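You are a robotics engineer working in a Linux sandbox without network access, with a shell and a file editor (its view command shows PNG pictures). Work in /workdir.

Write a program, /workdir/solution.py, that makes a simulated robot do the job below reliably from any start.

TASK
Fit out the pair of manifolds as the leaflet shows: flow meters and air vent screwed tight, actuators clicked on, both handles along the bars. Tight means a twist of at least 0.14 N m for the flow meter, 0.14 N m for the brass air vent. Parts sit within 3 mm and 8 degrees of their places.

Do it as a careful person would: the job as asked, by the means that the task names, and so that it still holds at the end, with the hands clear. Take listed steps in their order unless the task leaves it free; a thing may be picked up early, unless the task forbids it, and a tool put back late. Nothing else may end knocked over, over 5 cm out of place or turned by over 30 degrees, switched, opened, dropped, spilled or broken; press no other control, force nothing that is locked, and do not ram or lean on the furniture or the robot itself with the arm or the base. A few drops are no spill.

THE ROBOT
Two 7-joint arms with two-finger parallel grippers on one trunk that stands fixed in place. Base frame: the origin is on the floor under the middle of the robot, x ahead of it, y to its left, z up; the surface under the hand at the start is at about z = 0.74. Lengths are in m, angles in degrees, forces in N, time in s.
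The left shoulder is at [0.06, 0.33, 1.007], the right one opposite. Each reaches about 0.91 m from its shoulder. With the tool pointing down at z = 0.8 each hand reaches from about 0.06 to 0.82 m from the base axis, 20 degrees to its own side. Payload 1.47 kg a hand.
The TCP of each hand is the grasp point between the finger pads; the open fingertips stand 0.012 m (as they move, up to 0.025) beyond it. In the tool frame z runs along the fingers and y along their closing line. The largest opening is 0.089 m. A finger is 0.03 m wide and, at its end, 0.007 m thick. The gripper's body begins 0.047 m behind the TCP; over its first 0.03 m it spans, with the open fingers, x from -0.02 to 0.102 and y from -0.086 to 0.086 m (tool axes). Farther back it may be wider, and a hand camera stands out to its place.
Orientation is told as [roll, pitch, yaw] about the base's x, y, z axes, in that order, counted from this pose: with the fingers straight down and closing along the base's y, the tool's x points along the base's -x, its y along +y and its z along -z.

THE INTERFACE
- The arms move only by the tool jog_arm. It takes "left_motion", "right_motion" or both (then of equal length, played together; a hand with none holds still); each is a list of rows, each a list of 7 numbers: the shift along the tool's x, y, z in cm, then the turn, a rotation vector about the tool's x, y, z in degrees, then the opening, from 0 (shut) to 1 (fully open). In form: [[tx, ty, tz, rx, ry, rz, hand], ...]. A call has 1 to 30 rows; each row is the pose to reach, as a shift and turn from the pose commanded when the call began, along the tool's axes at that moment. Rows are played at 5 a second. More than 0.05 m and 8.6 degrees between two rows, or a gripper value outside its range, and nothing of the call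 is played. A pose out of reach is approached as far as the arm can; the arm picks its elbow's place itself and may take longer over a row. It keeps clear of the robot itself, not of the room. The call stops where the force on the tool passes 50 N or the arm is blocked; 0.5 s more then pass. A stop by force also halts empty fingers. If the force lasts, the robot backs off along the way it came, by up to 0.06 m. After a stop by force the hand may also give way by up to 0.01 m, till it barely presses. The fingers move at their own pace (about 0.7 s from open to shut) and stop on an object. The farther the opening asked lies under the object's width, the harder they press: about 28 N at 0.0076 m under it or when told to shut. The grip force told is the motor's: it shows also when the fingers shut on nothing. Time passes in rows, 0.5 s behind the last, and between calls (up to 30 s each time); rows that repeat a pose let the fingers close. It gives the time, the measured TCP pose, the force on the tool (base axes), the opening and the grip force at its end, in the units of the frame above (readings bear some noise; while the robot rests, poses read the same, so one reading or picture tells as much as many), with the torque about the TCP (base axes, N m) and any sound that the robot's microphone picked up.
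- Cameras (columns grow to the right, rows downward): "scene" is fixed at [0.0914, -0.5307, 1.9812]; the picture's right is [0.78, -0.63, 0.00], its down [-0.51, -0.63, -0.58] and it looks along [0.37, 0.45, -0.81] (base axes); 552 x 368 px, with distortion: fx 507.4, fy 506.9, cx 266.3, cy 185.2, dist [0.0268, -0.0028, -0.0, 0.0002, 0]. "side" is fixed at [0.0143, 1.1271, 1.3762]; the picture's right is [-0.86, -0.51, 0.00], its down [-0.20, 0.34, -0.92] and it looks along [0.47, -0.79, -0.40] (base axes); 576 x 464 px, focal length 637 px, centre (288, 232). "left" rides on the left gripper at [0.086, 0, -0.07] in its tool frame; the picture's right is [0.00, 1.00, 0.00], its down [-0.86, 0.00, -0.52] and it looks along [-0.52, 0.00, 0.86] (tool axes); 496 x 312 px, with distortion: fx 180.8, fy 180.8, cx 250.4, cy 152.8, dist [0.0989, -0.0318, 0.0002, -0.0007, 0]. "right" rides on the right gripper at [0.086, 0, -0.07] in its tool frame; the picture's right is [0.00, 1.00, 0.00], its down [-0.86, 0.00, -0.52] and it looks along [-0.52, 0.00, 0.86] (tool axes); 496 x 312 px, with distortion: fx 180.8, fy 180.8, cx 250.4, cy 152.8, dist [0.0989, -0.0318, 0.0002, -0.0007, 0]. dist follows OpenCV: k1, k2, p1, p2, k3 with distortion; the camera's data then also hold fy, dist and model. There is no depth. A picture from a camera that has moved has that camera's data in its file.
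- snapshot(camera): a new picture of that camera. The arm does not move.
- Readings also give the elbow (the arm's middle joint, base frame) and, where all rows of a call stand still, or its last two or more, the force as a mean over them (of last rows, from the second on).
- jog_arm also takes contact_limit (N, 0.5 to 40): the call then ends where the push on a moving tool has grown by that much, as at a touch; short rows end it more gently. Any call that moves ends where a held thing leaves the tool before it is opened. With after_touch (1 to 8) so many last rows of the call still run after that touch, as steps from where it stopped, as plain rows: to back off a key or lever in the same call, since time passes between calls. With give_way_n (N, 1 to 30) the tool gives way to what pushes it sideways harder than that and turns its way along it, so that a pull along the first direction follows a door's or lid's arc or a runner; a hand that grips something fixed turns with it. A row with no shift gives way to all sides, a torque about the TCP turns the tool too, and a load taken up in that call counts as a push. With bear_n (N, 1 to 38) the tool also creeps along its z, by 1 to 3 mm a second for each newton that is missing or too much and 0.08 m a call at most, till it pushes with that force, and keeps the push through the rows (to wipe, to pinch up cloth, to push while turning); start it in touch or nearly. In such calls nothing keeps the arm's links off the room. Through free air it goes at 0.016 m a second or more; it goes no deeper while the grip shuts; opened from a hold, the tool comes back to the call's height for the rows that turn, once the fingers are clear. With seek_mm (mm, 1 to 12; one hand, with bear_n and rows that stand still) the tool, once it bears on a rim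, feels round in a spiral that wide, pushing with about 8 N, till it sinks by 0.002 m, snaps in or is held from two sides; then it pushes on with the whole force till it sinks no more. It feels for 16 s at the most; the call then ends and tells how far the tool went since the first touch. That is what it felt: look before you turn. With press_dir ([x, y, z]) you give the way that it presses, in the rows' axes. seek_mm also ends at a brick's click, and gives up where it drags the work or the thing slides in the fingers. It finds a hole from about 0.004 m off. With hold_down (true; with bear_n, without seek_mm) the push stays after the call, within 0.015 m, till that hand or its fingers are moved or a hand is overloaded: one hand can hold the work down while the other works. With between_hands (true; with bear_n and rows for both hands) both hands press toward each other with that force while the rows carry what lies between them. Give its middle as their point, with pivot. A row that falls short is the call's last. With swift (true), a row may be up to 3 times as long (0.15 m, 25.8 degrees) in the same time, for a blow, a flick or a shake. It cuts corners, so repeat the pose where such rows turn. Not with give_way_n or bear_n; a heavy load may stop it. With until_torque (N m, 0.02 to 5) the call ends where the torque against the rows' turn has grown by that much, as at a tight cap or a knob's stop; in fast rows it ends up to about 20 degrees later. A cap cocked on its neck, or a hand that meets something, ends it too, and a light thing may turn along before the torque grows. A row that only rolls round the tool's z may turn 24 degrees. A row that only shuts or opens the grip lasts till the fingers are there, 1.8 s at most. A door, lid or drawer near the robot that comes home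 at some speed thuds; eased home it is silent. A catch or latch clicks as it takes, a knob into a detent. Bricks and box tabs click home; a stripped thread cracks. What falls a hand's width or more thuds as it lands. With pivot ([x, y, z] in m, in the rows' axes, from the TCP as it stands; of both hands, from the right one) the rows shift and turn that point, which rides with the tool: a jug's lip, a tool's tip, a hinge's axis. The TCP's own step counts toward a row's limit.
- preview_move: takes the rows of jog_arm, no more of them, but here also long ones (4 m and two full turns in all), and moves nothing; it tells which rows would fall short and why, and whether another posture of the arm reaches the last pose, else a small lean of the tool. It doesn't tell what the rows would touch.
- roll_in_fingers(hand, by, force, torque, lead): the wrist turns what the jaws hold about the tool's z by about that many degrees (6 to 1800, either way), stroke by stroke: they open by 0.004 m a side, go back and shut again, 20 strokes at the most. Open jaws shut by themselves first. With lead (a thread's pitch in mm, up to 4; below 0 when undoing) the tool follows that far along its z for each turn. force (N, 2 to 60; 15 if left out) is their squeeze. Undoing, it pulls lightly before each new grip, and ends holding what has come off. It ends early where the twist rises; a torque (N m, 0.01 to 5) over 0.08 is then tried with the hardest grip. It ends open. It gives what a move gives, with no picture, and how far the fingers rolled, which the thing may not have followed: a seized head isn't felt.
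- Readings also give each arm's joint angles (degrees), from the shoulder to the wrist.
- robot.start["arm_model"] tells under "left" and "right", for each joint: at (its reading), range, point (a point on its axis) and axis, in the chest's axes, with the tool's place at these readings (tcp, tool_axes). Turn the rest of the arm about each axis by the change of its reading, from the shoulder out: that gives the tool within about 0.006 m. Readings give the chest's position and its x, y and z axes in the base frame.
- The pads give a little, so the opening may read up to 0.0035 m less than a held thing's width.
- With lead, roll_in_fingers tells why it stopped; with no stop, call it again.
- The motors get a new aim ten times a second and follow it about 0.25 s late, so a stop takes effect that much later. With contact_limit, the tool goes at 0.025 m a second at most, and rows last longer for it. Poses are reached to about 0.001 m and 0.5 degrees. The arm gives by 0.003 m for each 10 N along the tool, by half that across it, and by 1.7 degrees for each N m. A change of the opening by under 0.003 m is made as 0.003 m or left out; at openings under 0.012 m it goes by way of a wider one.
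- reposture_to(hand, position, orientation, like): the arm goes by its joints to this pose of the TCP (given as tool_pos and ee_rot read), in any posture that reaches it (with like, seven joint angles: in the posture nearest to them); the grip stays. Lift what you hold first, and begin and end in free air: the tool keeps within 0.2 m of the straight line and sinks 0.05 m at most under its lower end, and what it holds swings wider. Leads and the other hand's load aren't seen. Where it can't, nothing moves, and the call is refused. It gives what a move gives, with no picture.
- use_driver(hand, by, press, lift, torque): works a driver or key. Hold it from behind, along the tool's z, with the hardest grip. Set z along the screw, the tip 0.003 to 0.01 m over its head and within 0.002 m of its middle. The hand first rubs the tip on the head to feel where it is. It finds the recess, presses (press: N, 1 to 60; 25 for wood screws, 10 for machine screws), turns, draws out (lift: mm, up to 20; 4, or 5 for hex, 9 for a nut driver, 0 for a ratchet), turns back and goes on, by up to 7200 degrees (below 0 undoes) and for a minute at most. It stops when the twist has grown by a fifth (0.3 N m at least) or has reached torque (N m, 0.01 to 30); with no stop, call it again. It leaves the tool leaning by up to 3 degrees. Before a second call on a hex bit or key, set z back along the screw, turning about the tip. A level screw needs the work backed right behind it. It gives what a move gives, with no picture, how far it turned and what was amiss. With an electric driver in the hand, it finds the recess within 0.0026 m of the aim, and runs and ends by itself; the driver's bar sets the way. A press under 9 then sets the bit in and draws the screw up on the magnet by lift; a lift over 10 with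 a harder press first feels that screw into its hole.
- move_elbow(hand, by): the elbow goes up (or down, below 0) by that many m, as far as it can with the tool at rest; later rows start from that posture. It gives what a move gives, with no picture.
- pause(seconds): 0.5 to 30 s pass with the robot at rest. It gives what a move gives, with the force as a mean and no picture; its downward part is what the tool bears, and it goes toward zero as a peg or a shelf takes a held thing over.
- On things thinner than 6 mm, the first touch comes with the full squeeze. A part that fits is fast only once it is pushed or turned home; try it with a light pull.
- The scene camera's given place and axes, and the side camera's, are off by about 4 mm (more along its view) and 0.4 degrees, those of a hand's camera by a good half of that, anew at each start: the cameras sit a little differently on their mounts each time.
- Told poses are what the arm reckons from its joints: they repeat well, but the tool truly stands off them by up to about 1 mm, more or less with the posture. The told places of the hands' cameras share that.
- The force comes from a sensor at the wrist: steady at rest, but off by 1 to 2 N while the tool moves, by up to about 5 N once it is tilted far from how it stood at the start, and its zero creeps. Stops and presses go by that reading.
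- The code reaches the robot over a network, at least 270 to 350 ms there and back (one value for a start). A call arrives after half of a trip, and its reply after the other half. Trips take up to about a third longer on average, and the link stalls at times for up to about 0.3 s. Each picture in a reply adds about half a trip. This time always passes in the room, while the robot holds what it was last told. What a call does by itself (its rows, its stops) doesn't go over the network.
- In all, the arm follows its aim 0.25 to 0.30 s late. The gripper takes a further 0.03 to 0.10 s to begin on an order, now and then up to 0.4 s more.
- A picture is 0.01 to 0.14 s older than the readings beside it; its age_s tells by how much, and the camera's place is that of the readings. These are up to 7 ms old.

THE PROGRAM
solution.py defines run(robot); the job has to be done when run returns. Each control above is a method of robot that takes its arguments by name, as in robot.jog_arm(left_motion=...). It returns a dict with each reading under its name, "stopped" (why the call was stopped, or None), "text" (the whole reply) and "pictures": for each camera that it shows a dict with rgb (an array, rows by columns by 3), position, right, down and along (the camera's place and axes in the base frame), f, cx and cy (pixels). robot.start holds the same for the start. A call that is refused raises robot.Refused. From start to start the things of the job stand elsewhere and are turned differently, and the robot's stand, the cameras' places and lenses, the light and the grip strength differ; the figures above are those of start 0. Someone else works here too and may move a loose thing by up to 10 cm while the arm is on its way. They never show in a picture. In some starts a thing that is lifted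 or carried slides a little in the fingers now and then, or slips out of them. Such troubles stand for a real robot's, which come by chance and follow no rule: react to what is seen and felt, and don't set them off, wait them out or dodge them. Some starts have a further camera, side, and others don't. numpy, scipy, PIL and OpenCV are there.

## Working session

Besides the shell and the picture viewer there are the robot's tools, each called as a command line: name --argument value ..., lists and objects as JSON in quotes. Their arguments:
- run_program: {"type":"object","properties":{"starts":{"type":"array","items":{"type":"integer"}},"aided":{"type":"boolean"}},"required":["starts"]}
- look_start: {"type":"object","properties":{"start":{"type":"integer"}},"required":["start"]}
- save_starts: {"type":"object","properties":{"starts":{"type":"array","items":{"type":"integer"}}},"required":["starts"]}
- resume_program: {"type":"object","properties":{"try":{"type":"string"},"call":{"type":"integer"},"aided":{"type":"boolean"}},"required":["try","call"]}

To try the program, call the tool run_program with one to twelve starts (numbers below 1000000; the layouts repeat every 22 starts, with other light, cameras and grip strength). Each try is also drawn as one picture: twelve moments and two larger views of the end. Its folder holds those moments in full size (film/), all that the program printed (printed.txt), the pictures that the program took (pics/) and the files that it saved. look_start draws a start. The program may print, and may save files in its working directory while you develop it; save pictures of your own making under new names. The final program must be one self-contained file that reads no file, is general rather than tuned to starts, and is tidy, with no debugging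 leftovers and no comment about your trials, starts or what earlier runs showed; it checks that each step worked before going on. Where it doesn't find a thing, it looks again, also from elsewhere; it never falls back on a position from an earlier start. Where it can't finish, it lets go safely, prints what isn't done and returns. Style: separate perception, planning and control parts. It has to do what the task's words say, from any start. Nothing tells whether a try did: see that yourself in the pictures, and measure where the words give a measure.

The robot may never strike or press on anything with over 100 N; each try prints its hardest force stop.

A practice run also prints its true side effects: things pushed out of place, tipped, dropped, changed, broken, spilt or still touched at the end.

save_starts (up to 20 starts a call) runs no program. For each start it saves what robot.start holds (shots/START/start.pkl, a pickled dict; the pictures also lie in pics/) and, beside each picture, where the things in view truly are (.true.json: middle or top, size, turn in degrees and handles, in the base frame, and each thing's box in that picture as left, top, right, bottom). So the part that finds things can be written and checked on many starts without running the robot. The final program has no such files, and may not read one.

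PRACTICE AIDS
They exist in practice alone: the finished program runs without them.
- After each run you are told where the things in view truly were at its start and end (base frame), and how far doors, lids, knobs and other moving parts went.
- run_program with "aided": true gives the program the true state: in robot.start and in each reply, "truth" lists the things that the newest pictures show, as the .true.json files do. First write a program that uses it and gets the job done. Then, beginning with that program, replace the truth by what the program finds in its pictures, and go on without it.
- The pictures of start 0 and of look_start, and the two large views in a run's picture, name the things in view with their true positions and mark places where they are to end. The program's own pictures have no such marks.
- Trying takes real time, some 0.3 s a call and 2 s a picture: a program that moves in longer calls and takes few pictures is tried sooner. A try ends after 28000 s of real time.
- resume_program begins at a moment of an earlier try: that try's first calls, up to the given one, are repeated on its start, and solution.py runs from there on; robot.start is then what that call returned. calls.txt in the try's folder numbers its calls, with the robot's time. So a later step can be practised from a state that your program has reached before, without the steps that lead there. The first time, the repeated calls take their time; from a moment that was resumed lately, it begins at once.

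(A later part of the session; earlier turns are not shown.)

```bash
cd /workdir; ls; ls dev dev/src; wc -l dev/src/*; cat dev/src/00_head.py dev/src/10_solids.py dev/src/15_models.py dev/src/17_slots.py
```

```text
dev
pics
runs
shots
solution.py
start0
v
dev:
base.py
brief.py
build.py
cam.py
e1.py
e10.py
e11.py
e12.py
e2.py
e20.py
e21.py
e22.py
e23.py
e3.py
e4.py
e5.py
e6.py
e7.py
e8.py
e9.py
e_drop.py
ed.py
lib.py
mont.py
plain.py
sh.sh
spy.py
src
src_bak23
x.py

dev/src:
00_head.py
10_solids.py
15_models.py
17_slots.py
20_view.py
25_manifold.py
30_sketch.py
35_scene.py
38_closeups.py
40_reach.py
45_plan.py
50_arm.py
60_job.py
    99 dev/src/00_head.py
   186 dev/src/10_solids.py
   199 dev/src/15_models.py
    49 dev/src/17_slots.py
   179 dev/src/20_view.py
    81 dev/src/25_manifold.py
   155 dev/src/30_sketch.py
   139 dev/src/35_scene.py
    34 dev/src/38_closeups.py
   164 dev/src/40_reach.py
   327 dev/src/45_plan.py
   227 dev/src/50_arm.py
   337 dev/src/60_job.py
  2176 total
"""Fit out a pair of heating manifolds as their leaflet shows.

The file has five parts: shapes (what the things look like), perception,
planning, control and the job itself. Lengths are in metres and angles in
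degrees unless a name says otherwise.
"""
from dataclasses import dataclass, field, replace
from functools import cached_property, lru_cache, partial
from itertools import combinations, product

import cv2
import numpy as np
from scipy.ndimage import map_coordinates
from scipy.optimize import least_squares
from scipy.spatial.transform import Rotation

MM = 0.001
TABLE_Z = 0.74
UP = np.array([0.0, 0.0, 1.0])
TOOL_DOWN = np.diag([-1.0, 1.0, -1.0])


def turn_about(vector):
    """Rotation matrix of a rotation vector."""
    return cv2.Rodrigues(np.radians(np.asarray(vector, float)))[0]


def turn(axis, degrees):
    """Rotation matrix about the coordinate axis x, y or z."""
    return turn_about([degrees * (axis == name) for name in "xyz"])


def turn_vector(matrix):
    return Rotation.from_matrix(matrix).as_rotvec(degrees=True)


def squared(columns):
    """The rotation matrix nearest to three roughly perpendicular unit vectors."""
    u, _, vt = np.linalg.svd(np.array(columns, float).T)
    return u @ vt


def wrap(degrees, period=360.0):
    """The equivalent angle that lies nearest to zero."""
    return (degrees + period / 2) % period - period / 2


def bearing(vector):
    """Direction of a vector seen from above."""
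    return float(np.degrees(np.arctan2(vector[1], vector[0])))


@dataclass(frozen=True)
class Pose:
    """A rigid placement: an origin and a matrix whose columns are the axes."""
    at: np.ndarray
    axes: np.ndarray = field(default_factory=lambda: np.eye(3))

    @staticmethod
    def upright(x, y, z, yaw=0.0):
        return Pose(np.array([x, y, z], float), turn("z", yaw))

    def apply(self, points):
        return np.asarray(points) @ self.axes.T + self.at

    def local(self, points):
        return (np.asarray(points) - self.at) @ self.axes

    def __matmul__(self, other):
        return Pose(self.apply(other.at), self.axes @ other.axes)

    def inverse(self):
        return Pose(-self.at @ self.axes, self.axes.T)

    def moved(self, shift):
        return Pose(self.at + np.asarray(shift), self.axes)

    def spun(self, rotation, about):
        """This pose after a rotation about a point, both in the outer frame."""
        return Pose(about + rotation @ (self.at - about), rotation @ self.axes)

    def raised(self, height):
        return self.moved(UP * height)

    def near(self, other, distance, degrees):
        change = self.inverse() @ other
        return np.linalg.norm(change.at) < distance and np.linalg.norm(turn_vector(change.axes)) < degrees

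    @property
    def yaw(self):
        return bearing(self.axes[:, 0])

    @property
    def tilt(self):
        return float(np.degrees(np.arccos(np.clip(self.axes[2, 2], -1, 1))))


ORIGIN = Pose(np.zeros(3))


# ======================================================================
# Shapes
# ======================================================================

CORNERS = np.array(list(product((-1.0, 1.0), repeat=3)))


def slab_span(origin, direction, half):
    """Ray parameters between which a coordinate lies within half of zero."""
    direction = np.where(np.abs(direction) < 1e-12, 1e-12, direction)
    a, b = (-half - origin) / direction, (half - origin) / direction
    return np.minimum(a, b), np.maximum(a, b)


def circle_span(origin, directions, radius):
    """Ray parameters between which rays are within radius of the z axis."""
    a = (directions[:, :2] ** 2).sum(1) + 1e-18
    b = directions[:, :2] @ origin[:2]
    disc = b * b - a * (origin[:2] @ origin[:2] - radius ** 2)
    root = np.sqrt(np.maximum(disc, 0))
    return (np.where(disc > 0, (-b - root) / a, np.inf),
            np.where(disc > 0, (-b + root) / a, -np.inf))


def circle(radius, z, step):
    angle = np.linspace(0, 2 * np.pi, max(8, int(2 * np.pi * radius / step)), endpoint=False)
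    return np.c_[radius * np.cos(angle), radius * np.sin(angle), np.full_like(angle, z)]


class Tube:
    """A cylinder along z, possibly bored. Sizes are given in millimetres.

    edges names the outlines that are crisp enough to measure by: t for the
    top rim, b for the bottom rim, s for the sides and i for the bore's rim.
    """

    def __init__(self, radius, z0, z1, colour, edges="", bore=0.0, at=(0, 0)):
        self.half = np.array([radius, radius, (z1 - z0) / 2]) * MM
        self.pose = Pose(np.array([at[0], at[1], (z0 + z1) / 2]) * MM)
        self.bore, self.colour, self.edges = bore * MM, colour, edges

    def first_hit(self, origin, directions, grow=0.0):
        origin = origin - self.pose.at
        near, far = slab_span(origin[2], directions[:, 2], self.half[2] + grow)
        enter, leave = circle_span(origin, directions, self.half[0] + grow)
        near, far = np.maximum(near, enter), np.minimum(far, leave)
        if self.bore:
            enter, leave = circle_span(origin, directions, self.bore - grow)
            near = np.where((enter <= near) & (near < leave), leave, near)
        return np.where((near < far) & (far > 0), near, np.inf)

    def distance(self, points):
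        points = points - self.pose.at
        out = np.hypot(points[..., 0], points[..., 1]) - self.half[0]
        up = np.abs(points[..., 2]) - self.half[2]
        return np.hypot(np.maximum(out, 0), np.maximum(up, 0)) + np.minimum(np.maximum(out, up), 0)

    def outline(self, eye, step):
        """Points on the measurable outlines and the outlines' directions there."""
        radius, _, top = self.half
        points, tangents = [np.zeros((0, 3))], [np.zeros((0, 3))]
        for key, size, z in (("t", radius, top), ("b", radius, -top), ("i", self.bore, top)):
            if key in self.edges:
                points.append(circle(size, z, step))
                tangents.append(np.cross(UP, points[-1]) / size)
        eye = eye - self.pose.at
        away = np.hypot(eye[0], eye[1])
        if "s" in self.edges and away > radius * 1.2:
            z = np.arange(step / 2 - top, top, step)
            for side in (-1, 1):
                angle = np.arctan2(eye[1], eye[0]) + side * np.arccos(radius / away)
                points.append(np.c_[np.tile(radius * np.array([np.cos(angle), np.sin(angle)]), (len(z), 1)), z])
                tangents.append(np.tile(UP, (len(z), 1)))
        return np.vstack(points) + self.pose.at, np.vstack(tangents)

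    def surface(self, step):
        """Points that cover the wall."""
        radius, _, top = self.half
        levels = np.linspace(-top, top, int(np.ceil(2 * top / step)) + 1)
        return np.vstack([circle(radius, z, step) for z in levels]) + self.pose.at


class Box:
    """A box between limits given in millimetres, pitched or rolled about its middle.

    edges is t to measure by the top face's outline and a for all edges.
    """

    def __init__(self, xs, ys, zs, colour, edges="", pitch=0.0, roll=0.0):
        limits = np.sort(np.array([xs, ys, zs], float), axis=1) * MM
        self.half = (limits[:, 1] - limits[:, 0]) / 2
        self.pose = Pose(limits.mean(1), turn_about([roll, pitch, 0]))
        self.colour, self.edges = colour, edges

    def first_hit(self, origin, directions, grow=0.0):
        near, far = slab_span(self.pose.local(origin), directions @ self.pose.axes, self.half + grow)
        near, far = near.max(1), far.min(1)
        return np.where((near < far) & (far > 0), near, np.inf)

    def distance(self, points):
        out = np.abs(self.pose.local(points)) - self.half
        return np.linalg.norm(np.maximum(out, 0), axis=-1) + np.minimum(out.max(-1), 0)

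    def lines(self):
        """The ends of the measurable edges."""
        ends = [(a, b) for a, b in combinations(CORNERS, 2) if (a != b).sum() == 1 and (self.edges == "a" or a[2] + b[2] > 0)]
        return self.pose.apply(np.array(ends) * self.half)

    def outline(self, eye, step):
        """Points on the measurable edges and the edges' directions there."""
        points, tangents = [], []
        for start, end in self.lines():
            length = np.linalg.norm(end - start)
            count = max(1, int(length / step))
            points.append(start + np.outer((np.arange(count) + 0.5) / count, end - start))
            tangents.append(np.tile((end - start) / length, (count, 1)))
        return np.vstack(points), np.vstack(tangents)

    def surface(self, step):
        """Points that cover the faces."""
        runs = [np.linspace(-h, h, int(np.ceil(2 * h / step)) + 1) for h in self.half]
        grid = np.stack(np.meshgrid(*runs, indexing="ij"), -1).reshape(-1, 3)
        return self.pose.apply(grid[(np.abs(grid) >= self.half - 1e-9).any(1)])


class Plate(Box):
    """A flat piece across y with a convex outline, whose corners are given as x and z in millimetres."""

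    def __init__(self, corners, thickness, colour):
        corners = np.insert(np.array(corners, float), 1, 0, axis=1)
        xs, _, zs = zip(corners.min(0), corners.max(0))
        super().__init__(xs, (-thickness / 2, thickness / 2), zs, colour, "a")
        self.corners = corners * MM
        normals = np.cross(np.roll(self.corners, -1, axis=0) - self.corners, [0, 1, 0])
        outward = np.sign(((self.corners - self.corners.mean(0)) * normals).sum(1))
        self.normals = normals * (outward / np.linalg.norm(normals, axis=1))[:, None]

    def first_hit(self, origin, directions, grow=0.0):
        near, far = slab_span(origin[1], directions[:, 1], self.half[1] + grow)
        rates = directions @ self.normals.T + 1e-12
        meets = (((self.corners - origin) * self.normals).sum(1) + grow) / rates
        near = np.maximum(near, np.where(rates < 0, meets, -np.inf).max(1))
        far = np.minimum(far, np.where(rates > 0, meets, np.inf).min(1))
        return np.where((near < far) & (far > 0), near, np.inf)

    def lines(self):
        faces = [self.corners + [0, side * self.half[1], 0] for side in (-1, 1)]
        return [*zip(*faces), *(line for face in faces for line in zip(face, np.roll(face, -1, axis=0)))]


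@dataclass(frozen=True)
class Body:
    """Solids at a pose."""
    solids: list
    pose: Pose

    def hits(self, eye, directions, grow=0.0):
        """For each solid and ray, the ray parameter of the first hit."""
        eye, directions = self.pose.local(eye), directions @ self.pose.axes
        return np.array([solid.first_hit(eye, directions, grow) for solid in self.solids])

    def hides(self, eye, points, grow):
        return (self.hits(eye, points - eye, grow) < 1).any(0)

    def distance(self, points):
        points = self.pose.local(points)
        return np.min([solid.distance(points) for solid in self.solids], axis=0)

    def outline(self, eye, step):
        """Unhidden outline points and their directions, in the body's frame."""
        parts = [solid.outline(self.pose.local(eye), step) for solid in self.solids if solid.edges]
        points, tangents = (np.vstack(column) for column in zip(*parts))
        seen = ~self.hides(eye, self.pose.apply(points), -0.3 * MM)
        return points[seen], tangents[seen]

    def corners(self):
        """The corners of boxes round the solids."""
        return self.pose.apply(np.vstack([solid.pose.apply(CORNERS * solid.half) for solid in self.solids]))

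    def surface(self, step):
        return self.pose.apply(np.vstack([solid.surface(step) for solid in self.solids]))

    def pieces(self):
        return [Body([solid], self.pose) for solid in self.solids]



OPEN = 0.0887


def tip_reach(opening):
    """How far the fingertips stand beyond the TCP; they swing on a parallel linkage."""
    return float(np.sqrt(0.055 ** 2 - (opening / 2 - 0.0089) ** 2)) - 0.03004


def finger_solids(opening):
    """The fingers and their links in the tool frame."""
    gap, tip, solids = opening / 2 / MM, tip_reach(opening) / MM, []
    knuckle = np.array([gap + 12, tip - 47])
    elbow = np.array([np.interp(gap, (0, 24, 44), (45, 66, 79)), np.interp(gap, (0, 24, 44), (-43, -52, -66))])
    (y, z), length = (knuckle + elbow) / 2, np.linalg.norm(elbow - knuckle) / 2
    for side in (-1, 1):
        solids += [Box((-15.5, 15.5), (side * gap, side * (gap + 7)), (tip - 40, tip), "dark"),
                   Box((-7.5, 7.5), (side * gap, side * (gap + 13.5)), (tip - 40, tip - 8), "dark"),
                   Box((-13, 13), (side * (gap + 3), side * (gap + 18)), (tip - 54, tip - 39), "dark"),
                   Box((-13, 13), (side * (gap / 2 + 6), side * (22 + 0.8 * gap)), (-50, tip - 54), "dark"),
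                   Box((-6.5, 6.5), (side * (y - length), side * (y + length + 4)), (z - 7, z + 7), "dark",
                       roll=side * bearing(elbow - knuckle)),
                   Box((-6.5, 6.5), (side * 45, side * (elbow[0] + 6)), (elbow[1] - 22, elbow[1] + 2), "dark")]
    return solids


CAMERA = Pose(np.array([85.5, 0.0, -70.4]) * MM, turn("y", -31.13) @ turn("z", 90))
PALM = Box((-22, 28), (-50, 50), (-60, -47), "pale")
WRIST = [*(Box((-13.5 + 0.16 * z, 24 - 0.1 * z), (-50.5, 50.5), (z, z + 18), "pale") for z in range(-150, -77, 18)),
         Tube(38, -180, -150, "pale"),
         Tube(50, -300, -180, "pale"),
         Box((-56, -25), (-16, 16), (-118, -82), "dark"),
         Box((30, 90), (-6, 6), (-111, -99), "dark", pitch=-30),
         Box((79.5, 103.5), (-12, 12), (-92.5, -68.5), "dark", pitch=-31)]
FOREARM = [Tube(38, -40, 86, "pale"), Box((0, 150), (-36, 36), (-36, 62), "pale")]

FLOW_X, RETURN_X = 50, -50
CIRCUIT_YS = (90, 30, -30, -90)
POCKET_Y, VENT_Y, STEM_Y = -150, -210, 160
BAR_TOPS = {FLOW_X: 92.5, RETURN_X: 67.5}
PORT_TOP, SEAT_TOP, POCKET_HEIGHT, STEM_HEIGHT, BOARD_TOP = 107.0, 90.3, 14.0, 25.3, 12.5


def manifold_solids():
    """The two bars on their board. The origin lies on the table amid the circuits; y runs along the bars."""
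    solids = [Box((-94, 94), (-237, 207), (0, BOARD_TOP), "wood")]
    solids += [Tube(4, BOARD_TOP, 14.8, "pale", "t", at=(x, y)) for x in (-82.2, 82.2) for y in (195.5, -225)]
    for y in (*CIRCUIT_YS, VENT_Y):
        solids += [Tube(13.8, BAR_TOPS[FLOW_X], PORT_TOP, "brass", "tsb", 9.5, (FLOW_X, y)),
                   Tube(9.6, BAR_TOPS[FLOW_X], PORT_TOP - 1.4, None, "i", 8.67, (FLOW_X, y))]
    for y in CIRCUIT_YS:
        solids += [Tube(11.9, 80, SEAT_TOP, "brass", "ts", at=(RETURN_X, y)),
                   Tube(1.86, SEAT_TOP, 95.4, "pale", "t", at=(RETURN_X, y)),
                   Tube(15.8, 74, 78.2, "pale", "t", at=(RETURN_X, y)),
                   Tube(17, 67, 74, "brass", at=(RETURN_X, y))]
    for x, end, colour in ((FLOW_X, -228, "red"), (RETURN_X, -168, "blue")):
        top = BAR_TOPS[x]
        solids += [Box((x - 16, x + 16), (end, 188), (top - 33, top - 0.5), "pale"),
                   Box((x - 13, x + 13), (end - 8, end), (top - 30, top - 3), "brass"),
                   Box((x - 19, x + 19), (104, 117), (top - 36, top + 3), colour),
                   Box((x - 20, x + 20), (178, 194), (top - 35, top + 2), "pale"),
                   *(Box((x - 20, x + 20), (y - 8, y + 8), (BOARD_TOP, top - 33), None) for y in (125, -120)),
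                   Tube(11, top - 2, top + 15, "pale", at=(x, STEM_Y)),
                   Box((x - 4.5, x + 4.5), (STEM_Y - 4.5, STEM_Y + 4.5), (top + 15.3, top + STEM_HEIGHT), "brass", "a"),
                   Tube(9.92, top, top + POCKET_HEIGHT, "brass", "tsib", 4.5, (x, POCKET_Y))]
    return solids


MANIFOLD = manifold_solids()
LEAFLET_STAND = [Box((146, 390), (-254, 223), (72, 90), "wood", "t"),
                 Box((156, 380), (-224, -186), (0, 72), "wood"),
                 Box((156, 380), (155, 193), (0, 72), "wood"),
                 Box((235.7, 241.7), (-226, 196), (73, 379), None, pitch=28)]
RACK_TOP, RACK_HOLE = 22.0, 11.5
NEEDLE = 67.5
RACK = [Box((-125, 125), (-65, 65), (0, RACK_TOP), "wood", "t")]


@dataclass(frozen=True, eq=False)
class Kind:
    """A sort of part. Its frame has the origin at its foot and z along its axis.

    colour is the colour that it is found by, unless it has fallen and has a
    flank of another one. While it stands, the jaws take it between the heights
    of band and read width. tilts are the angles at which its axis comes to
    rest, each with the range from which it settles there. Once it has fallen,
    the jaws take it at the height hold, and across its wings if it has a span.
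    It looks the same again after a turn by period about its axis; 0 stands for
    a round part. holes are its places in the rack, in millimetres.
    """
    name: str
    count: int
    solids: list
    colour: str
    width: float
    band: tuple
    tilts: tuple
    hold: float
    span: float = 0.0
    period: float = 0.0
    flank: str = None
    holes: tuple = ()

    @cached_property
    def points(self):
        return Body(self.solids, ORIGIN).surface(6 * MM)

    @cached_property
    def rests(self):
        return [Rest(self, *tilt) for tilt in self.tilts]


@dataclass(frozen=True, eq=False)
class Rest:
    """One way in which a part rests on a level top.

    Its ground frame is upright, on that top, right under where the jaws take the part.
    """
    kind: Kind
    tilt: float
    settles: tuple

    @cached_property
    def pose(self):
        """The part's pose in the ground frame."""
        axes = turn("y", self.tilt) @ turn("z", 90 * bool(self.tilt and self.kind.span))
        return Pose(-np.array([axes[0, 2] * self.kind.hold, 0, (self.kind.points @ axes[2]).min()]), axes)

    @property
    def colour(self):
        return self.kind.flank if self.tilt and self.kind.flank else self.kind.colour

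    @cached_property
    def mark(self):
        """The middle of the part's largest piece in that colour."""
        return max((s for s in self.kind.solids if s.colour == self.colour), key=lambda s: s.half.prod()).pose.at

    @property
    def yaws(self):
        """Turns about the vertical that make the part look different."""
        upright = self.tilt in (0, 180)
        return (0,) if self.round else range(0, 180 if upright else 360, 15)

    @property
    def width(self):
        return self.kind.span if self.tilt and self.kind.span else self.kind.width

    @property
    def band(self):
        height = self.pose.apply(UP * self.kind.hold)[2]
        return (max(0.0, height - 14 * MM), height) if self.tilt else self.kind.band

    @property
    def round(self):
        """Whether the jaws can take the part from every side."""
        return self.tilt in (0, 180) and not self.kind.span

    def ground(self, pose):
        """The ground frame of a part at a pose."""
        pointer = 0 if self.tilt in (0, 180) else 2
        axes = turn("z", bearing(pose.axes[:, pointer]) - bearing(self.pose.axes[:, pointer]))
        return Pose(pose.apply(UP * self.kind.hold) - axes @ self.pose.apply(UP * self.kind.hold), axes)


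def thermometer(colour):
    solids = [Tube(3.5, 0, 14, "pale"), Tube(21, 14, 27, colour, "sb"), Tube(17.3, 26, 27.6, "pale", "t")]
    return Kind(f"{colour} thermometer", 1, solids, colour, 42 * MM, (15 * MM, 27 * MM),
                ((0, (0, 3)), (39, (10, 60)), (90, (80, 102)), (180, (170, 180))), 21 * MM, period=360.0,
                holes=((35, -35), (35, 35)))


def handle(colour):
    wing = np.array([(9.5, 2.5), (28.5, 8.7), (28.5, 24.5), (16.8, 24.5), (9.5, 14.5)])
    solids = [Box((-10, 10), (-10, 10), (0, 15), colour, "a"), Box((-8, 8), (-8, 8), (13, 17), colour, "t"),
              Plate(wing, 6.7, colour), Plate(wing * [-1, 1], 6.7, colour)]
    return Kind(f"{colour} handle", 1, solids, colour, 20 * MM, (1.5 * MM, 11 * MM),
                ((0, (0, 22)), (90, (75, 120)), (180, (178, 180))), 12 * MM, span=58 * MM, period=180.0)


FLOW_METER = Kind("flow meter", 4,
                  [Tube(7.5, 0, 12, "brass"), Tube(14.2, 12, 19.5, "brass"), Tube(12.3, 19.5, 39, "dark", "ts"),
                   Tube(7.85, 39, 66.5, "pale", "ts"), Tube(6, 66.5, 69, None)],
                  "dark", 24.5 * MM, (20.5 * MM, 40 * MM), ((0, (0, 3)), (93, (86, 100))), 40 * MM,
                  holes=tuple(product((-100, -35), (-35, 35))))
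VENT = Kind("air vent", 1,
            [Tube(7.5, 0, 12, "brass", "s"), Tube(12, 12, 21, "brass"), Tube(15.7, 21, 56.6, "brass", "tsb"),
             Tube(10, 56.6, 60, "brass"), Tube(4.9, 60, 67, "dark", "ts")],
            "brass", 31.6 * MM, (24 * MM, 56 * MM), ((0, (0, 3)), (90, (83, 97))), 42 * MM, holes=((105, 0),))
RING = Kind("lock ring", 4, [Tube(16.6, 0, 14.5, "red", "tsbi", 12.6)],
            "red", 32.8 * MM, (0, 15 * MM), ((0, (0, 40)), (90, (85, 95))), 15 * MM)
ACTUATOR = Kind("actuator", 4,
                [Tube(18, 0, 17.2, None), Tube(21, 17.2, 47.8, "pale", "sb"), Tube(19, 47.8, 51, "pale"),
                 Tube(11, 48, 52.2, "blue", "t")],
                "blue", 41.5 * MM, (19 * MM, 47 * MM), ((0, (0, 18)), (90, (82, 108)), (180, (175, 180))), 36 * MM,
                flank="pale")
BLUE_THERMOMETER, RED_THERMOMETER = thermometer("blue"), thermometer("red")
BLUE_HANDLE, RED_HANDLE = handle("blue"), handle("red")
KINDS = (FLOW_METER, VENT, RING, ACTUATOR, BLUE_THERMOMETER, RED_THERMOMETER, BLUE_HANDLE, RED_HANDLE)


@dataclass(eq=False)
class Slot:
    """The place of one part on the manifold.

    place is the part's final pose in the manifold's frame. The heights count
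    from there: at top its foot clears all that it has to pass over, and at
    rest it stops until it is fastened. Within leeway of that it is past every
    rim. push is the force in newtons with which it may feel its way in.
    """
    name: str
    kind: Kind
    place: Pose
    top: float
    rest: float = 0.0
    leeway: float = 4.5 * MM
    push: float = 8.0
    fastening: str = None
    base: "Slot" = None
    part: "Part" = None
    done: bool = False


def leaflet():
    """The slots in the order of the leaflet's steps."""
    def slot(name, kind, x, y, final, top, rest, yaw=0, **more):
        heights = ((height - final) * MM for height in (top, rest))
        return Slot(name, kind, Pose.upright(x * MM, y * MM, final * MM, yaw), *heights, **more)

    def port(name, kind, y):
        return slot(name, kind, FLOW_X, y, 94.7, PORT_TOP, 101.0, leeway=2.8 * MM, fastening="thread")

    def sunk(kind, x, y, height, depth, yaw, **more):
        mouth = BAR_TOPS[x] + height
        return slot(kind.name, kind, x, y, mouth - depth, mouth, mouth - depth, yaw, **more)

    circuits = list(enumerate(CIRCUIT_YS, 1))
    meters = {n: port(f"flow meter {n}", FLOW_METER, y) for n, y in circuits}
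    return [*meters.values(),
            port("air vent", VENT, VENT_Y),
            *(slot(f"lock ring {n}", RING, FLOW_X, y, 115.0, 163.7, 115.0, base=meters[n])
              for n, y in circuits[::-1]),
            *(slot(f"actuator {n}", ACTUATOR, RETURN_X, y, 83.0, 95.4, 84.5, leeway=2.8 * MM, fastening="click")
              for n, y in circuits[::-1]),
            sunk(BLUE_THERMOMETER, RETURN_X, POCKET_Y, POCKET_HEIGHT, 12.5, 0, push=4.0),
            sunk(RED_THERMOMETER, FLOW_X, POCKET_Y, POCKET_HEIGHT, 12.5, 0, push=4.0),
            sunk(BLUE_HANDLE, RETURN_X, STEM_Y, STEM_HEIGHT, 9.8, 90),
            sunk(RED_HANDLE, FLOW_X, STEM_Y, STEM_HEIGHT, 9.8, 90)]
```

```bash
cd /workdir; cat dev/src/20_view.py dev/src/25_manifold.py dev/src/30_sketch.py
```

```text
# ======================================================================
# Perception
# ======================================================================

WORK_AREA = np.array([[0.30, -0.62], [1.00, 0.72]])
SIGHT = 0.42
HAND_MARGIN = 2 * MM


@dataclass
class Calibration:
    """What has been learnt about one hand's camera.

    mount corrects its told place: a shift along its own axes, then a rotation
    vector in degrees. table is the colour in which it shows the table.
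    """
    mount: np.ndarray = field(default_factory=lambda: np.zeros(6))
    table: np.ndarray = None


def ramp(values, low, high):
    return np.clip((values - low) / (high - low), 0, 1)


def colour_maps(image, table):
    """For each colour, how well each pixel fits it, from 0 to 1."""
    tones = np.log(cv2.GaussianBlur(image, (0, 0), 0.6) / table.astype(np.float32) + 0.06)
    red, blue, light = tones[..., 0] - tones[..., 1], tones[..., 2] - tones[..., 1], tones.mean(-1)
    warm = red - blue
    grey = ramp(warm, 0.45, 0.3) * ramp(warm, -0.25, -0.12)
    return {"red": ramp(red, 0.3, 0.6) * ramp(red + blue, -0.05, 0.15),
            "blue": ramp(warm, -0.06, -0.26) * ramp(blue, 0.03, 0.13),
            "brass": ramp(blue, -0.44, -0.6) * ramp(red + blue, 0.0, -0.2),
            "wood": ramp(blue, -0.15, -0.25) * ramp(blue, -0.6, -0.46) * ramp(red, 0.42, 0.32),
            "pale": grey * np.maximum(ramp(warm, 0.02, 0.08) * ramp(light, -1.0, -0.6), ramp(light, 0.15, 0.4)),
            "dark": ramp(light, -0.3, -0.7) * ramp(warm, 0.72, 0.52) * ramp(warm, -0.15, 0.0),
            "table": ramp(np.abs(warm), 0.16, 0.07) * ramp(light, 0.5, 0.3)}


@lru_cache(maxsize=4)
def pixel_rays(shape, focal, centre, lens):
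    """The ray of every pixel in the camera's axes, scaled to a depth of 1."""
    matrix = np.array([[focal[0], 0, centre[0]], [0, focal[1], centre[1]], [0, 0, 1]])
    pixels = np.indices(shape)[::-1].transpose(1, 2, 0).reshape(-1, 1, 2).astype(float)
    flat = cv2.undistortPointsIter(pixels, matrix, np.array(lens), None, None, (3, 20, 1e-6))
    return np.dstack([flat.reshape(*shape, 2), np.ones(shape)]).astype(np.float32)


class View:
    """One picture of a hand's camera, with the pose of that hand."""

    def __init__(self, picture, opening, calibration):
        self.image = picture["rgb"].astype(np.float32)
        self.told = Pose(np.array(picture["position"], float), squared([picture[k] for k in ("right", "down", "along")]))
        self.focal = np.array([picture["f"], picture.get("fy", picture["f"])])
        self.centre = np.array([picture["cx"], picture["cy"]])
        self.lens = np.array(picture.get("dist", np.zeros(5)), float)
        self.tool, self.calibration = self.told @ CAMERA.inverse(), calibration
        self.hand = Body([*finger_solids(opening), PALM], self.tool)

    @cached_property
    def colours(self):
        return colour_maps(self.image, self.calibration.table)

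    def camera(self, mount=None):
        mount = self.calibration.mount if mount is None else mount
        return self.told @ Pose(mount[:3], turn_about(mount[3:]))

    @property
    def eye(self):
        return self.camera().at

    def project(self, points, mount=None):
        local = self.camera(mount).local(points)
        depth = np.maximum(local[..., 2], 1e-4)
        x, y = local[..., 0] / depth, local[..., 1] / depth
        k1, k2, p1, p2, k3 = self.lens
        r2 = np.minimum(x * x + y * y, 2.8)
        gain = 1 + r2 * (k1 + r2 * (k2 + r2 * k3))
        warped = np.stack([x * gain + 2 * p1 * x * y + p2 * (r2 + 2 * x * x),
                           y * gain + p1 * (r2 + 2 * y * y) + 2 * p2 * x * y], -1)
        return warped * self.focal + self.centre

    def rays(self):
        local = pixel_rays(self.image.shape[:2], tuple(self.focal), tuple(self.centre), tuple(self.lens))
        return local @ self.camera().axes.T.astype(np.float32)

    def inside(self, pixels, margin=2):
        rows, columns = self.image.shape[:2]
        return ((pixels >= margin) & (pixels <= np.array([columns, rows]) - 1 - margin)).all(-1)

    def sees(self, points, others=()):
        """Which points lie in the picture, hidden by neither the hand nor the other bodies."""
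        seen = self.inside(self.project(points))
        for body in (self.hand, *others):
            seen &= ~body.hides(self.eye, points, 1 * MM)
        return seen

    def pixel_size(self, point):
        return float(np.linalg.norm(point - self.eye) / self.focal[0])


def sample(image, pixels, method=cv2.INTER_CUBIC):
    """Interpolated values of an image at an array of pixels."""
    flat = pixels.reshape(-1, 2).astype(np.float32)
    padded = np.vstack([flat, np.zeros((256 - len(flat) % 256, 2), np.float32)]).reshape(-1, 256, 2)
    values = cv2.remap(image, padded[..., 0], padded[..., 1], method, borderMode=cv2.BORDER_REPLICATE)
    return values.reshape(-1, *image.shape[2:])[:len(flat)].reshape(*pixels.shape[:-1], *image.shape[2:])


@dataclass
class Edges:
    """Outline points of a body and where a picture shows an edge across each."""
    view: View
    points: np.ndarray
    normals: np.ndarray
    found: np.ndarray
    weights: np.ndarray

    def misses(self, pose, mount=None):
        """Distances in pixels between the outline at this pose and the edges."""
        return ((self.view.project(pose.apply(self.points), mount) - self.found) * self.normals).sum(1)


CONTRAST = np.array([[0.33, 0.5, 0.17], [0.9, -0.9, 0.0], [0.45, 0.45, -0.9]], np.float32).T


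def find_edges(view, body, reach, others=()):
    """Look for the strongest edge within reach pixels of each visible outline point."""
    step = max(1.2 * MM, 2.5 * view.pixel_size(body.pose.at))
    points, tangents = body.outline(view.eye, step)
    seen = view.sees(body.pose.apply(points), others)
    points, tangents = points[seen], tangents[seen]
    pixels = view.project(body.pose.apply(points))
    along = view.project(body.pose.apply(points + 1e-4 * tangents)) - pixels
    along /= np.linalg.norm(along, axis=1, keepdims=True) + 1e-12
    normals = along[:, ::-1] * [1, -1]
    if not len(points):
        return Edges(view, points, normals, pixels, np.zeros(0))
    offsets = np.arange(-reach - 0.75, reach + 0.76, 0.25)
    line = pixels[:, None] + offsets[:, None] * normals[:, None]
    profile = np.mean([sample(view.image, line + shift * along[:, None]) for shift in (-0.8, 0, 0.8)], 0) @ CONTRAST
    slope = np.linalg.norm(profile[:, 4:] - profile[:, :-4], axis=2)
    offsets = offsets[2:-2]
    peaks = np.where((slope[:, 1:-1] >= slope[:, :-2]) & (slope[:, 1:-1] >= slope[:, 2:]), slope[:, 1:-1], 0)
    best = (peaks * np.exp(-0.5 * (offsets[1:-1] / reach) ** 2)).argmax(1)
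    row = np.arange(len(best))
    before, top, after = (slope[row, best + k] for k in range(3))
    offset = offsets[best + 1] + 0.125 * np.clip((after - before) / (2 * top - before - after + 1e-6), -1, 1)
    weights = np.clip((peaks[row, best] - 3) / 12, 0, 1)
    return Edges(view, points, normals, pixels + offset[:, None] * normals, weights)


def soften(misses, scale=0.5):
    """Residuals whose squares grow only slowly for outliers."""
    return np.sign(misses) * np.sqrt(np.log1p((misses / scale) ** 2))


def refine(views, body, frame, slack, others=(), reaches=(3, 2, 1.5)):
    """Move a body until its outlines lie on the views' edges.

    slack is the doubt in its pose: millimetres along and degrees about the
    axes of frame. Returns the pose and the share of the outline points that fit.
    """
    def posed(values):
        change = values * slack
        return body.pose.spun(turn_about(frame.axes @ change[3:]), frame.at).moved(frame.axes @ change[:3] * MM)

    values = np.zeros(6)
    for reach in reaches:
        found = [find_edges(view, Body(body.solids, posed(values)), reach, others) for view in views]
        values = least_squares(
            lambda v: np.concatenate([0.7 * e.weights * soften(e.misses(posed(v)), reach / 3) for e in found] + [v]),
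            values, max_nfev=8).x
    pose = posed(values)
    fits = np.concatenate([(np.abs(e.misses(pose)) < 0.8) & (e.weights > 0.2) for e in found])
    return pose, fits.sum() / max(len(fits), 10)



MOUNT_UNITS = np.array([MM, MM, MM, 1, 1, 1])


def table_colour(views):
    """The commonest colour of the work area, which is the table's."""
    points = np.stack(np.meshgrid(*np.linspace(*WORK_AREA, 90).T, [TABLE_Z]), -1).reshape(-1, 3)
    colours = np.vstack([sample(view.image, view.project(points[view.sees(points)])) for view in views])
    tones = np.log(np.maximum(colours, 1))
    centre = np.median(tones, axis=0)
    for _ in range(5):
        off = tones - centre
        near = (np.abs(off.mean(1)) < 0.3) & (np.ptp(off, axis=1) < 0.2)
        centre = np.median(tones[near], axis=0) if near.any() else centre
    return np.exp(centre)


def manifold_marks():
    """Groups of points on the manifold: their colour, height, places and weight."""
    def around(x, ys, radius):
        return np.vstack([[x, y] + circle(radius, 0, radius)[:, :2] for y in ys])

    gaps = (60, 0, -60, -120)
    return [("brass", PORT_TOP, around(FLOW_X, (*CIRCUIT_YS, VENT_Y), 11), 1.0),
            ("brass", SEAT_TOP, around(RETURN_X, CIRCUIT_YS, 7), 1.0),
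            ("pale", BAR_TOPS[FLOW_X], around(FLOW_X, gaps, 6), 0.5),
            ("pale", BAR_TOPS[RETURN_X], around(RETURN_X, gaps, 6), 0.5),
            ("red", BAR_TOPS[FLOW_X] + 3, around(FLOW_X, [111], 4), 0.5),
            ("blue", BAR_TOPS[RETURN_X] + 3, around(RETURN_X, [111], 4), 0.5)]


def spot_manifold(view):
    """The pose at which the manifold's colours fit a view best, and how well, from 0 to 1."""
    step, margin = 3 * MM, 85
    xs, ys = (np.arange(low - margin * step, high + margin * step, step) for low, high in ((0.45, 0.85), (-0.3, 0.3)))
    grid = np.stack(np.meshgrid(xs, ys, indexing="ij"), -1)
    marks, maps = manifold_marks(), []
    for colour, height, _, _ in marks:
        pixels = view.project(np.dstack([grid, np.full(grid.shape[:2], TABLE_Z + height * MM)]))
        maps.append(cv2.blur(sample(view.colours[colour], pixels) * view.inside(pixels), (3, 3)))
    best = (-1.0, None)
    for yaw in np.arange(-30, 30.1, 1.5):
        score = 0
        for (_, _, places, weight), evidence in zip(marks, maps):
            for i, j in np.round(places * MM @ turn("z", yaw)[:2, :2].T / step).astype(int):
                score = score + weight / len(places) * evidence[margin + i:i - margin, margin + j:j - margin]
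        i, j = np.unravel_index(score.argmax(), score.shape)
        if score[i, j] > best[0]:
            best = (score[i, j], Pose.upright(xs[margin + i], ys[margin + j], TABLE_Z, yaw))
    return best[1], best[0] / sum(mark[3] for mark in marks)


def shifted(pose, change):
    """A pose after a shift in millimetres and a turn about the vertical."""
    return Pose(pose.at + change[:3] * MM, turn("z", change[3]) @ pose.axes)


def calibrate(views, pose):
    """Fit the manifold's pose and the cameras' mounts together to its outlines in several views.

    Returns the pose and the share of the outline points that found their edge.
    """
    calibrations = list({id(view.calibration): view.calibration for view in views}.values())
    slot = {id(calibration): 3 + 6 * k for k, calibration in enumerate(calibrations)}
    spread = np.tile([3, 3, 3, 0.3, 0.3, 0.3], len(calibrations))
    start, values = pose, np.r_[0, 0, 0, np.concatenate([c.mount / MOUNT_UNITS for c in calibrations])]

    def misses(values, edges):
        at = slot[id(edges.view.calibration)]
        return edges.misses(shifted(start, np.insert(values[:3], 2, 0)), values[at:at + 6] * MOUNT_UNITS)

    for reach in (7, 6, 5, 4, 3, 2.5, 2, 1.5):
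        found = [find_edges(view, Body(MANIFOLD, pose), reach) for view in views]
        values = least_squares(
            lambda v: np.concatenate([0.2 * e.weights * soften(misses(v, e), reach / 3) for e in found] + [v[3:] / spread]),
            values, max_nfev=6).x
        pose = shifted(start, np.insert(values[:3], 2, 0))
        for calibration in calibrations:
            calibration.mount = values[slot[id(calibration)]:][:6] * MOUNT_UNITS
    return pose, float(np.concatenate([(np.abs(misses(values, e)) < 0.8) * (e.weights > 0.2) for e in found]).mean())


@dataclass(eq=False)
class Part:
    """A part and its pose. range is how near the camera was that last measured it, and seen the number of that look."""
    kind: Kind
    pose: Pose
    range: float = np.inf
    seen: int = 0

    @property
    def body(self):
        return Body(self.kind.solids, self.pose)

    @property
    def rest(self):
        return min(self.kind.rests, key=lambda rest: abs(rest.tilt - self.pose.tilt))

    @property
    def middle(self):
        return self.pose.apply(self.rest.mark)

    @property
    def ground(self):
        return self.rest.ground(self.pose)


@dataclass
class Match:
    """How a part bears out in the colours of a picture.

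    gain is the area, in square millimetres, that it explains better than the
    known things do, and novelty that area's share of the whole. Of its pieces
    in its own colour, shown is the share that nothing hides and agreement the
    share that has the colour. spill is how much of that colour lies round it.
    """
    part: Part
    gain: float = 0.0
    novelty: float = 0.0
    shown: float = 0.0
    agreement: float = 0.0
    spill: float = 0.0


def widen(image, pixels):
    return cv2.dilate(image.astype(np.float32), np.ones((2 * pixels + 1, 2 * pixels + 1)))


class Sketch:
    """What a view ought to show: for each pixel, the nearest known surface and how well its colour fits."""

    def __init__(self, view, bodies):
        self.view, self.eye, self.rays = view, view.eye, view.rays()
        self.depth = (TABLE_Z - self.eye[2]) / np.minimum(self.rays[..., 2], -1e-3)
        ground = self.eye[:2] + self.rays[..., :2] * self.depth[..., None]
        in_area = ((ground > WORK_AREA[0]) & (ground < WORK_AREA[1])).all(-1)
        self.fit = np.where(in_area, view.colours["table"], 1).astype(np.float32)
        for body in bodies:
            self.add(body)
        self.add(view.hand, HAND_MARGIN, coloured=False)

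    def cast(self, body, grow=0.0):
        """The window round a body, and in it the depth and the number of the solid seen."""
        corners, size = body.corners(), np.array(self.depth.shape[::-1])
        ahead = self.view.camera().local(corners)[:, 2] > 0.005
        low, high = np.zeros(2, int), size * ahead.any()
        if ahead.all():
            pixels = self.view.project(corners)
            margin = 4 + 0.05 * np.ptp(pixels, axis=0).max()
            low, high = (np.clip(limit, 0, size).astype(int) for limit in (pixels.min(0) - margin, pixels.max(0) + margin))
        window = np.s_[low[1]:high[1], low[0]:high[0]]
        rays = self.rays[window]
        hits = body.hits(self.eye, rays.reshape(-1, 3), grow).reshape(len(body.solids), *rays.shape[:2])
        return window, hits.min(0), hits.argmin(0)

    def add(self, body, grow=0.0, coloured=True):
        for piece in body.pieces():
            window, depth, _ = self.cast(piece, grow)
            nearer, colour = depth < self.depth[window], piece.solids[0].colour
            self.depth[window][nearer] = depth[nearer]
            self.fit[window][nearer] = self.view.colours[colour][window][nearer] if colour and coloured else 1

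    def on_level(self, pixel, z):
        """Where a pixel's ray meets the level z."""
        ray = sample(self.rays, np.array([pixel]))[0]
        return self.eye + ray * (z - self.eye[2]) / min(ray[2], -1e-3)

    def judge(self, part):
        colours, colour = self.view.colours, part.rest.colour
        window, depth, number = self.cast(part.body)
        covered, shown = np.isfinite(depth), depth < self.depth[window]
        if not shown.any():
            return Match(part)
        evidence, counted, own = np.zeros(depth.shape), np.zeros_like(shown), np.zeros_like(shown)
        for k, solid in enumerate(part.kind.solids):
            if solid.colour:
                mask = covered & (number == k)
                evidence[mask] = colours[solid.colour][window][mask]
                counted |= mask & shown
                own |= mask & (solid.colour == colour)
        profit = (1.3 * evidence - self.fit[window] - 0.3)[counted]
        halo = widen(covered, 4) > widen(covered, 1)
        framed = self.view.inside(self.view.project(part.pose.apply(part.kind.points))).mean()
        return Match(part, gain=profit.sum() * (self.view.pixel_size(part.middle) / MM) ** 2,
                     novelty=profit.sum() / max(counted.sum(), 1),
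                     shown=framed * (own & shown).sum() / max(own.sum(), 1),
                     agreement=widen(colours[colour][window], 1)[own & shown].sum() / max((own & shown).sum(), 1),
                     spill=(colours[colour][window] * (self.fit[window] < 1))[halo].sum() / max(halo.sum(), 1))

    def slide(self, part, reach):
        """A part moved on its level, by no more than reach, to where it explains most."""
        middle = part.middle
        (rows, columns), depth, number = self.cast(part.body)
        if not np.isfinite(depth).any():
            return part
        pad = int(np.ceil(reach / self.view.pixel_size(middle)))
        window = np.s_[max(rows.start - pad, 0):rows.stop + pad, max(columns.start - pad, 0):columns.stop + pad]
        free = self.depth[window] > np.median(depth[np.isfinite(depth)]) - 15 * MM
        gains = 0
        for k, solid in enumerate(part.kind.solids):
            if solid.colour:
                profit = (1.3 * self.view.colours[solid.colour][window] - self.fit[window] - 0.3) * free
                template = np.isfinite(depth) & (number == k)
                gains = gains + cv2.matchTemplate(profit.astype(np.float32), template.astype(np.float32), cv2.TM_CCORR)
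        row, column = np.unravel_index(gains.argmax(), gains.shape)
        shift = np.array([window[1].start + column - columns.start, window[0].start + row - rows.start])
        return Part(part.kind, part.pose.moved(self.on_level(self.view.project(middle) + shift, middle[2]) - middle))

    def blobs(self, colour):
        """The middles of the patches of a colour that nothing known explains, the largest first."""
        mask = ((self.view.colours[colour] > 0.5) & (self.fit < 0.5)).astype(np.uint8)
        mask = cv2.morphologyEx(mask, cv2.MORPH_OPEN, np.ones((2, 2), np.uint8))
        _, _, stats, middles = cv2.connectedComponentsWithStats(mask)
        depths = sample(self.depth.astype(np.float32), middles[1:], cv2.INTER_NEAREST)
        areas = stats[1:, cv2.CC_STAT_AREA] * (depths / self.view.focal[0] / MM) ** 2
        return [middles[1 + k] for k in np.argsort(-areas)[:10] if areas[k] > 60 and stats[1 + k, cv2.CC_STAT_AREA] > 10]


def spot_rack(view, bodies):
    """The pose of the wooden rack, if the view shows the whole of it."""
    sketch, level = Sketch(view, bodies), TABLE_Z + RACK_TOP * MM
    low = sketch.eye[2] + sketch.rays[..., 2] * sketch.depth < TABLE_Z + MM
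    mask = (low & (view.colours["wood"] > 0.5) & (sketch.fit < 0.5)).astype(np.uint8)
    count, labels, stats, _ = cv2.connectedComponentsWithStats(cv2.morphologyEx(mask, cv2.MORPH_OPEN, np.ones((5, 5))))
    for label in 1 + np.argsort(-stats[1:, cv2.CC_STAT_AREA])[:3]:
        rays = sketch.rays[labels == label]
        places = sketch.eye[:2] + rays[:, :2] * (level - sketch.eye[2]) / rays[:, 2:]
        (x, y), size, yaw = cv2.minAreaRect((places / MM).astype(np.float32))
        if np.abs(np.sort(size)[::-1] - 2 * RACK[0].half[:2] / MM).max() < 25:
            pose = Pose.upright(x * MM, y * MM, TABLE_Z, yaw + 90 * (size[1] > size[0]))
            pose, share = refine([view], Body(RACK, pose), pose, (8, 8, 0.1, 0.01, 0.01, 4), bodies, (5, 4, 3, 2))
            if share > 0.4:
                return pose
    return None
```

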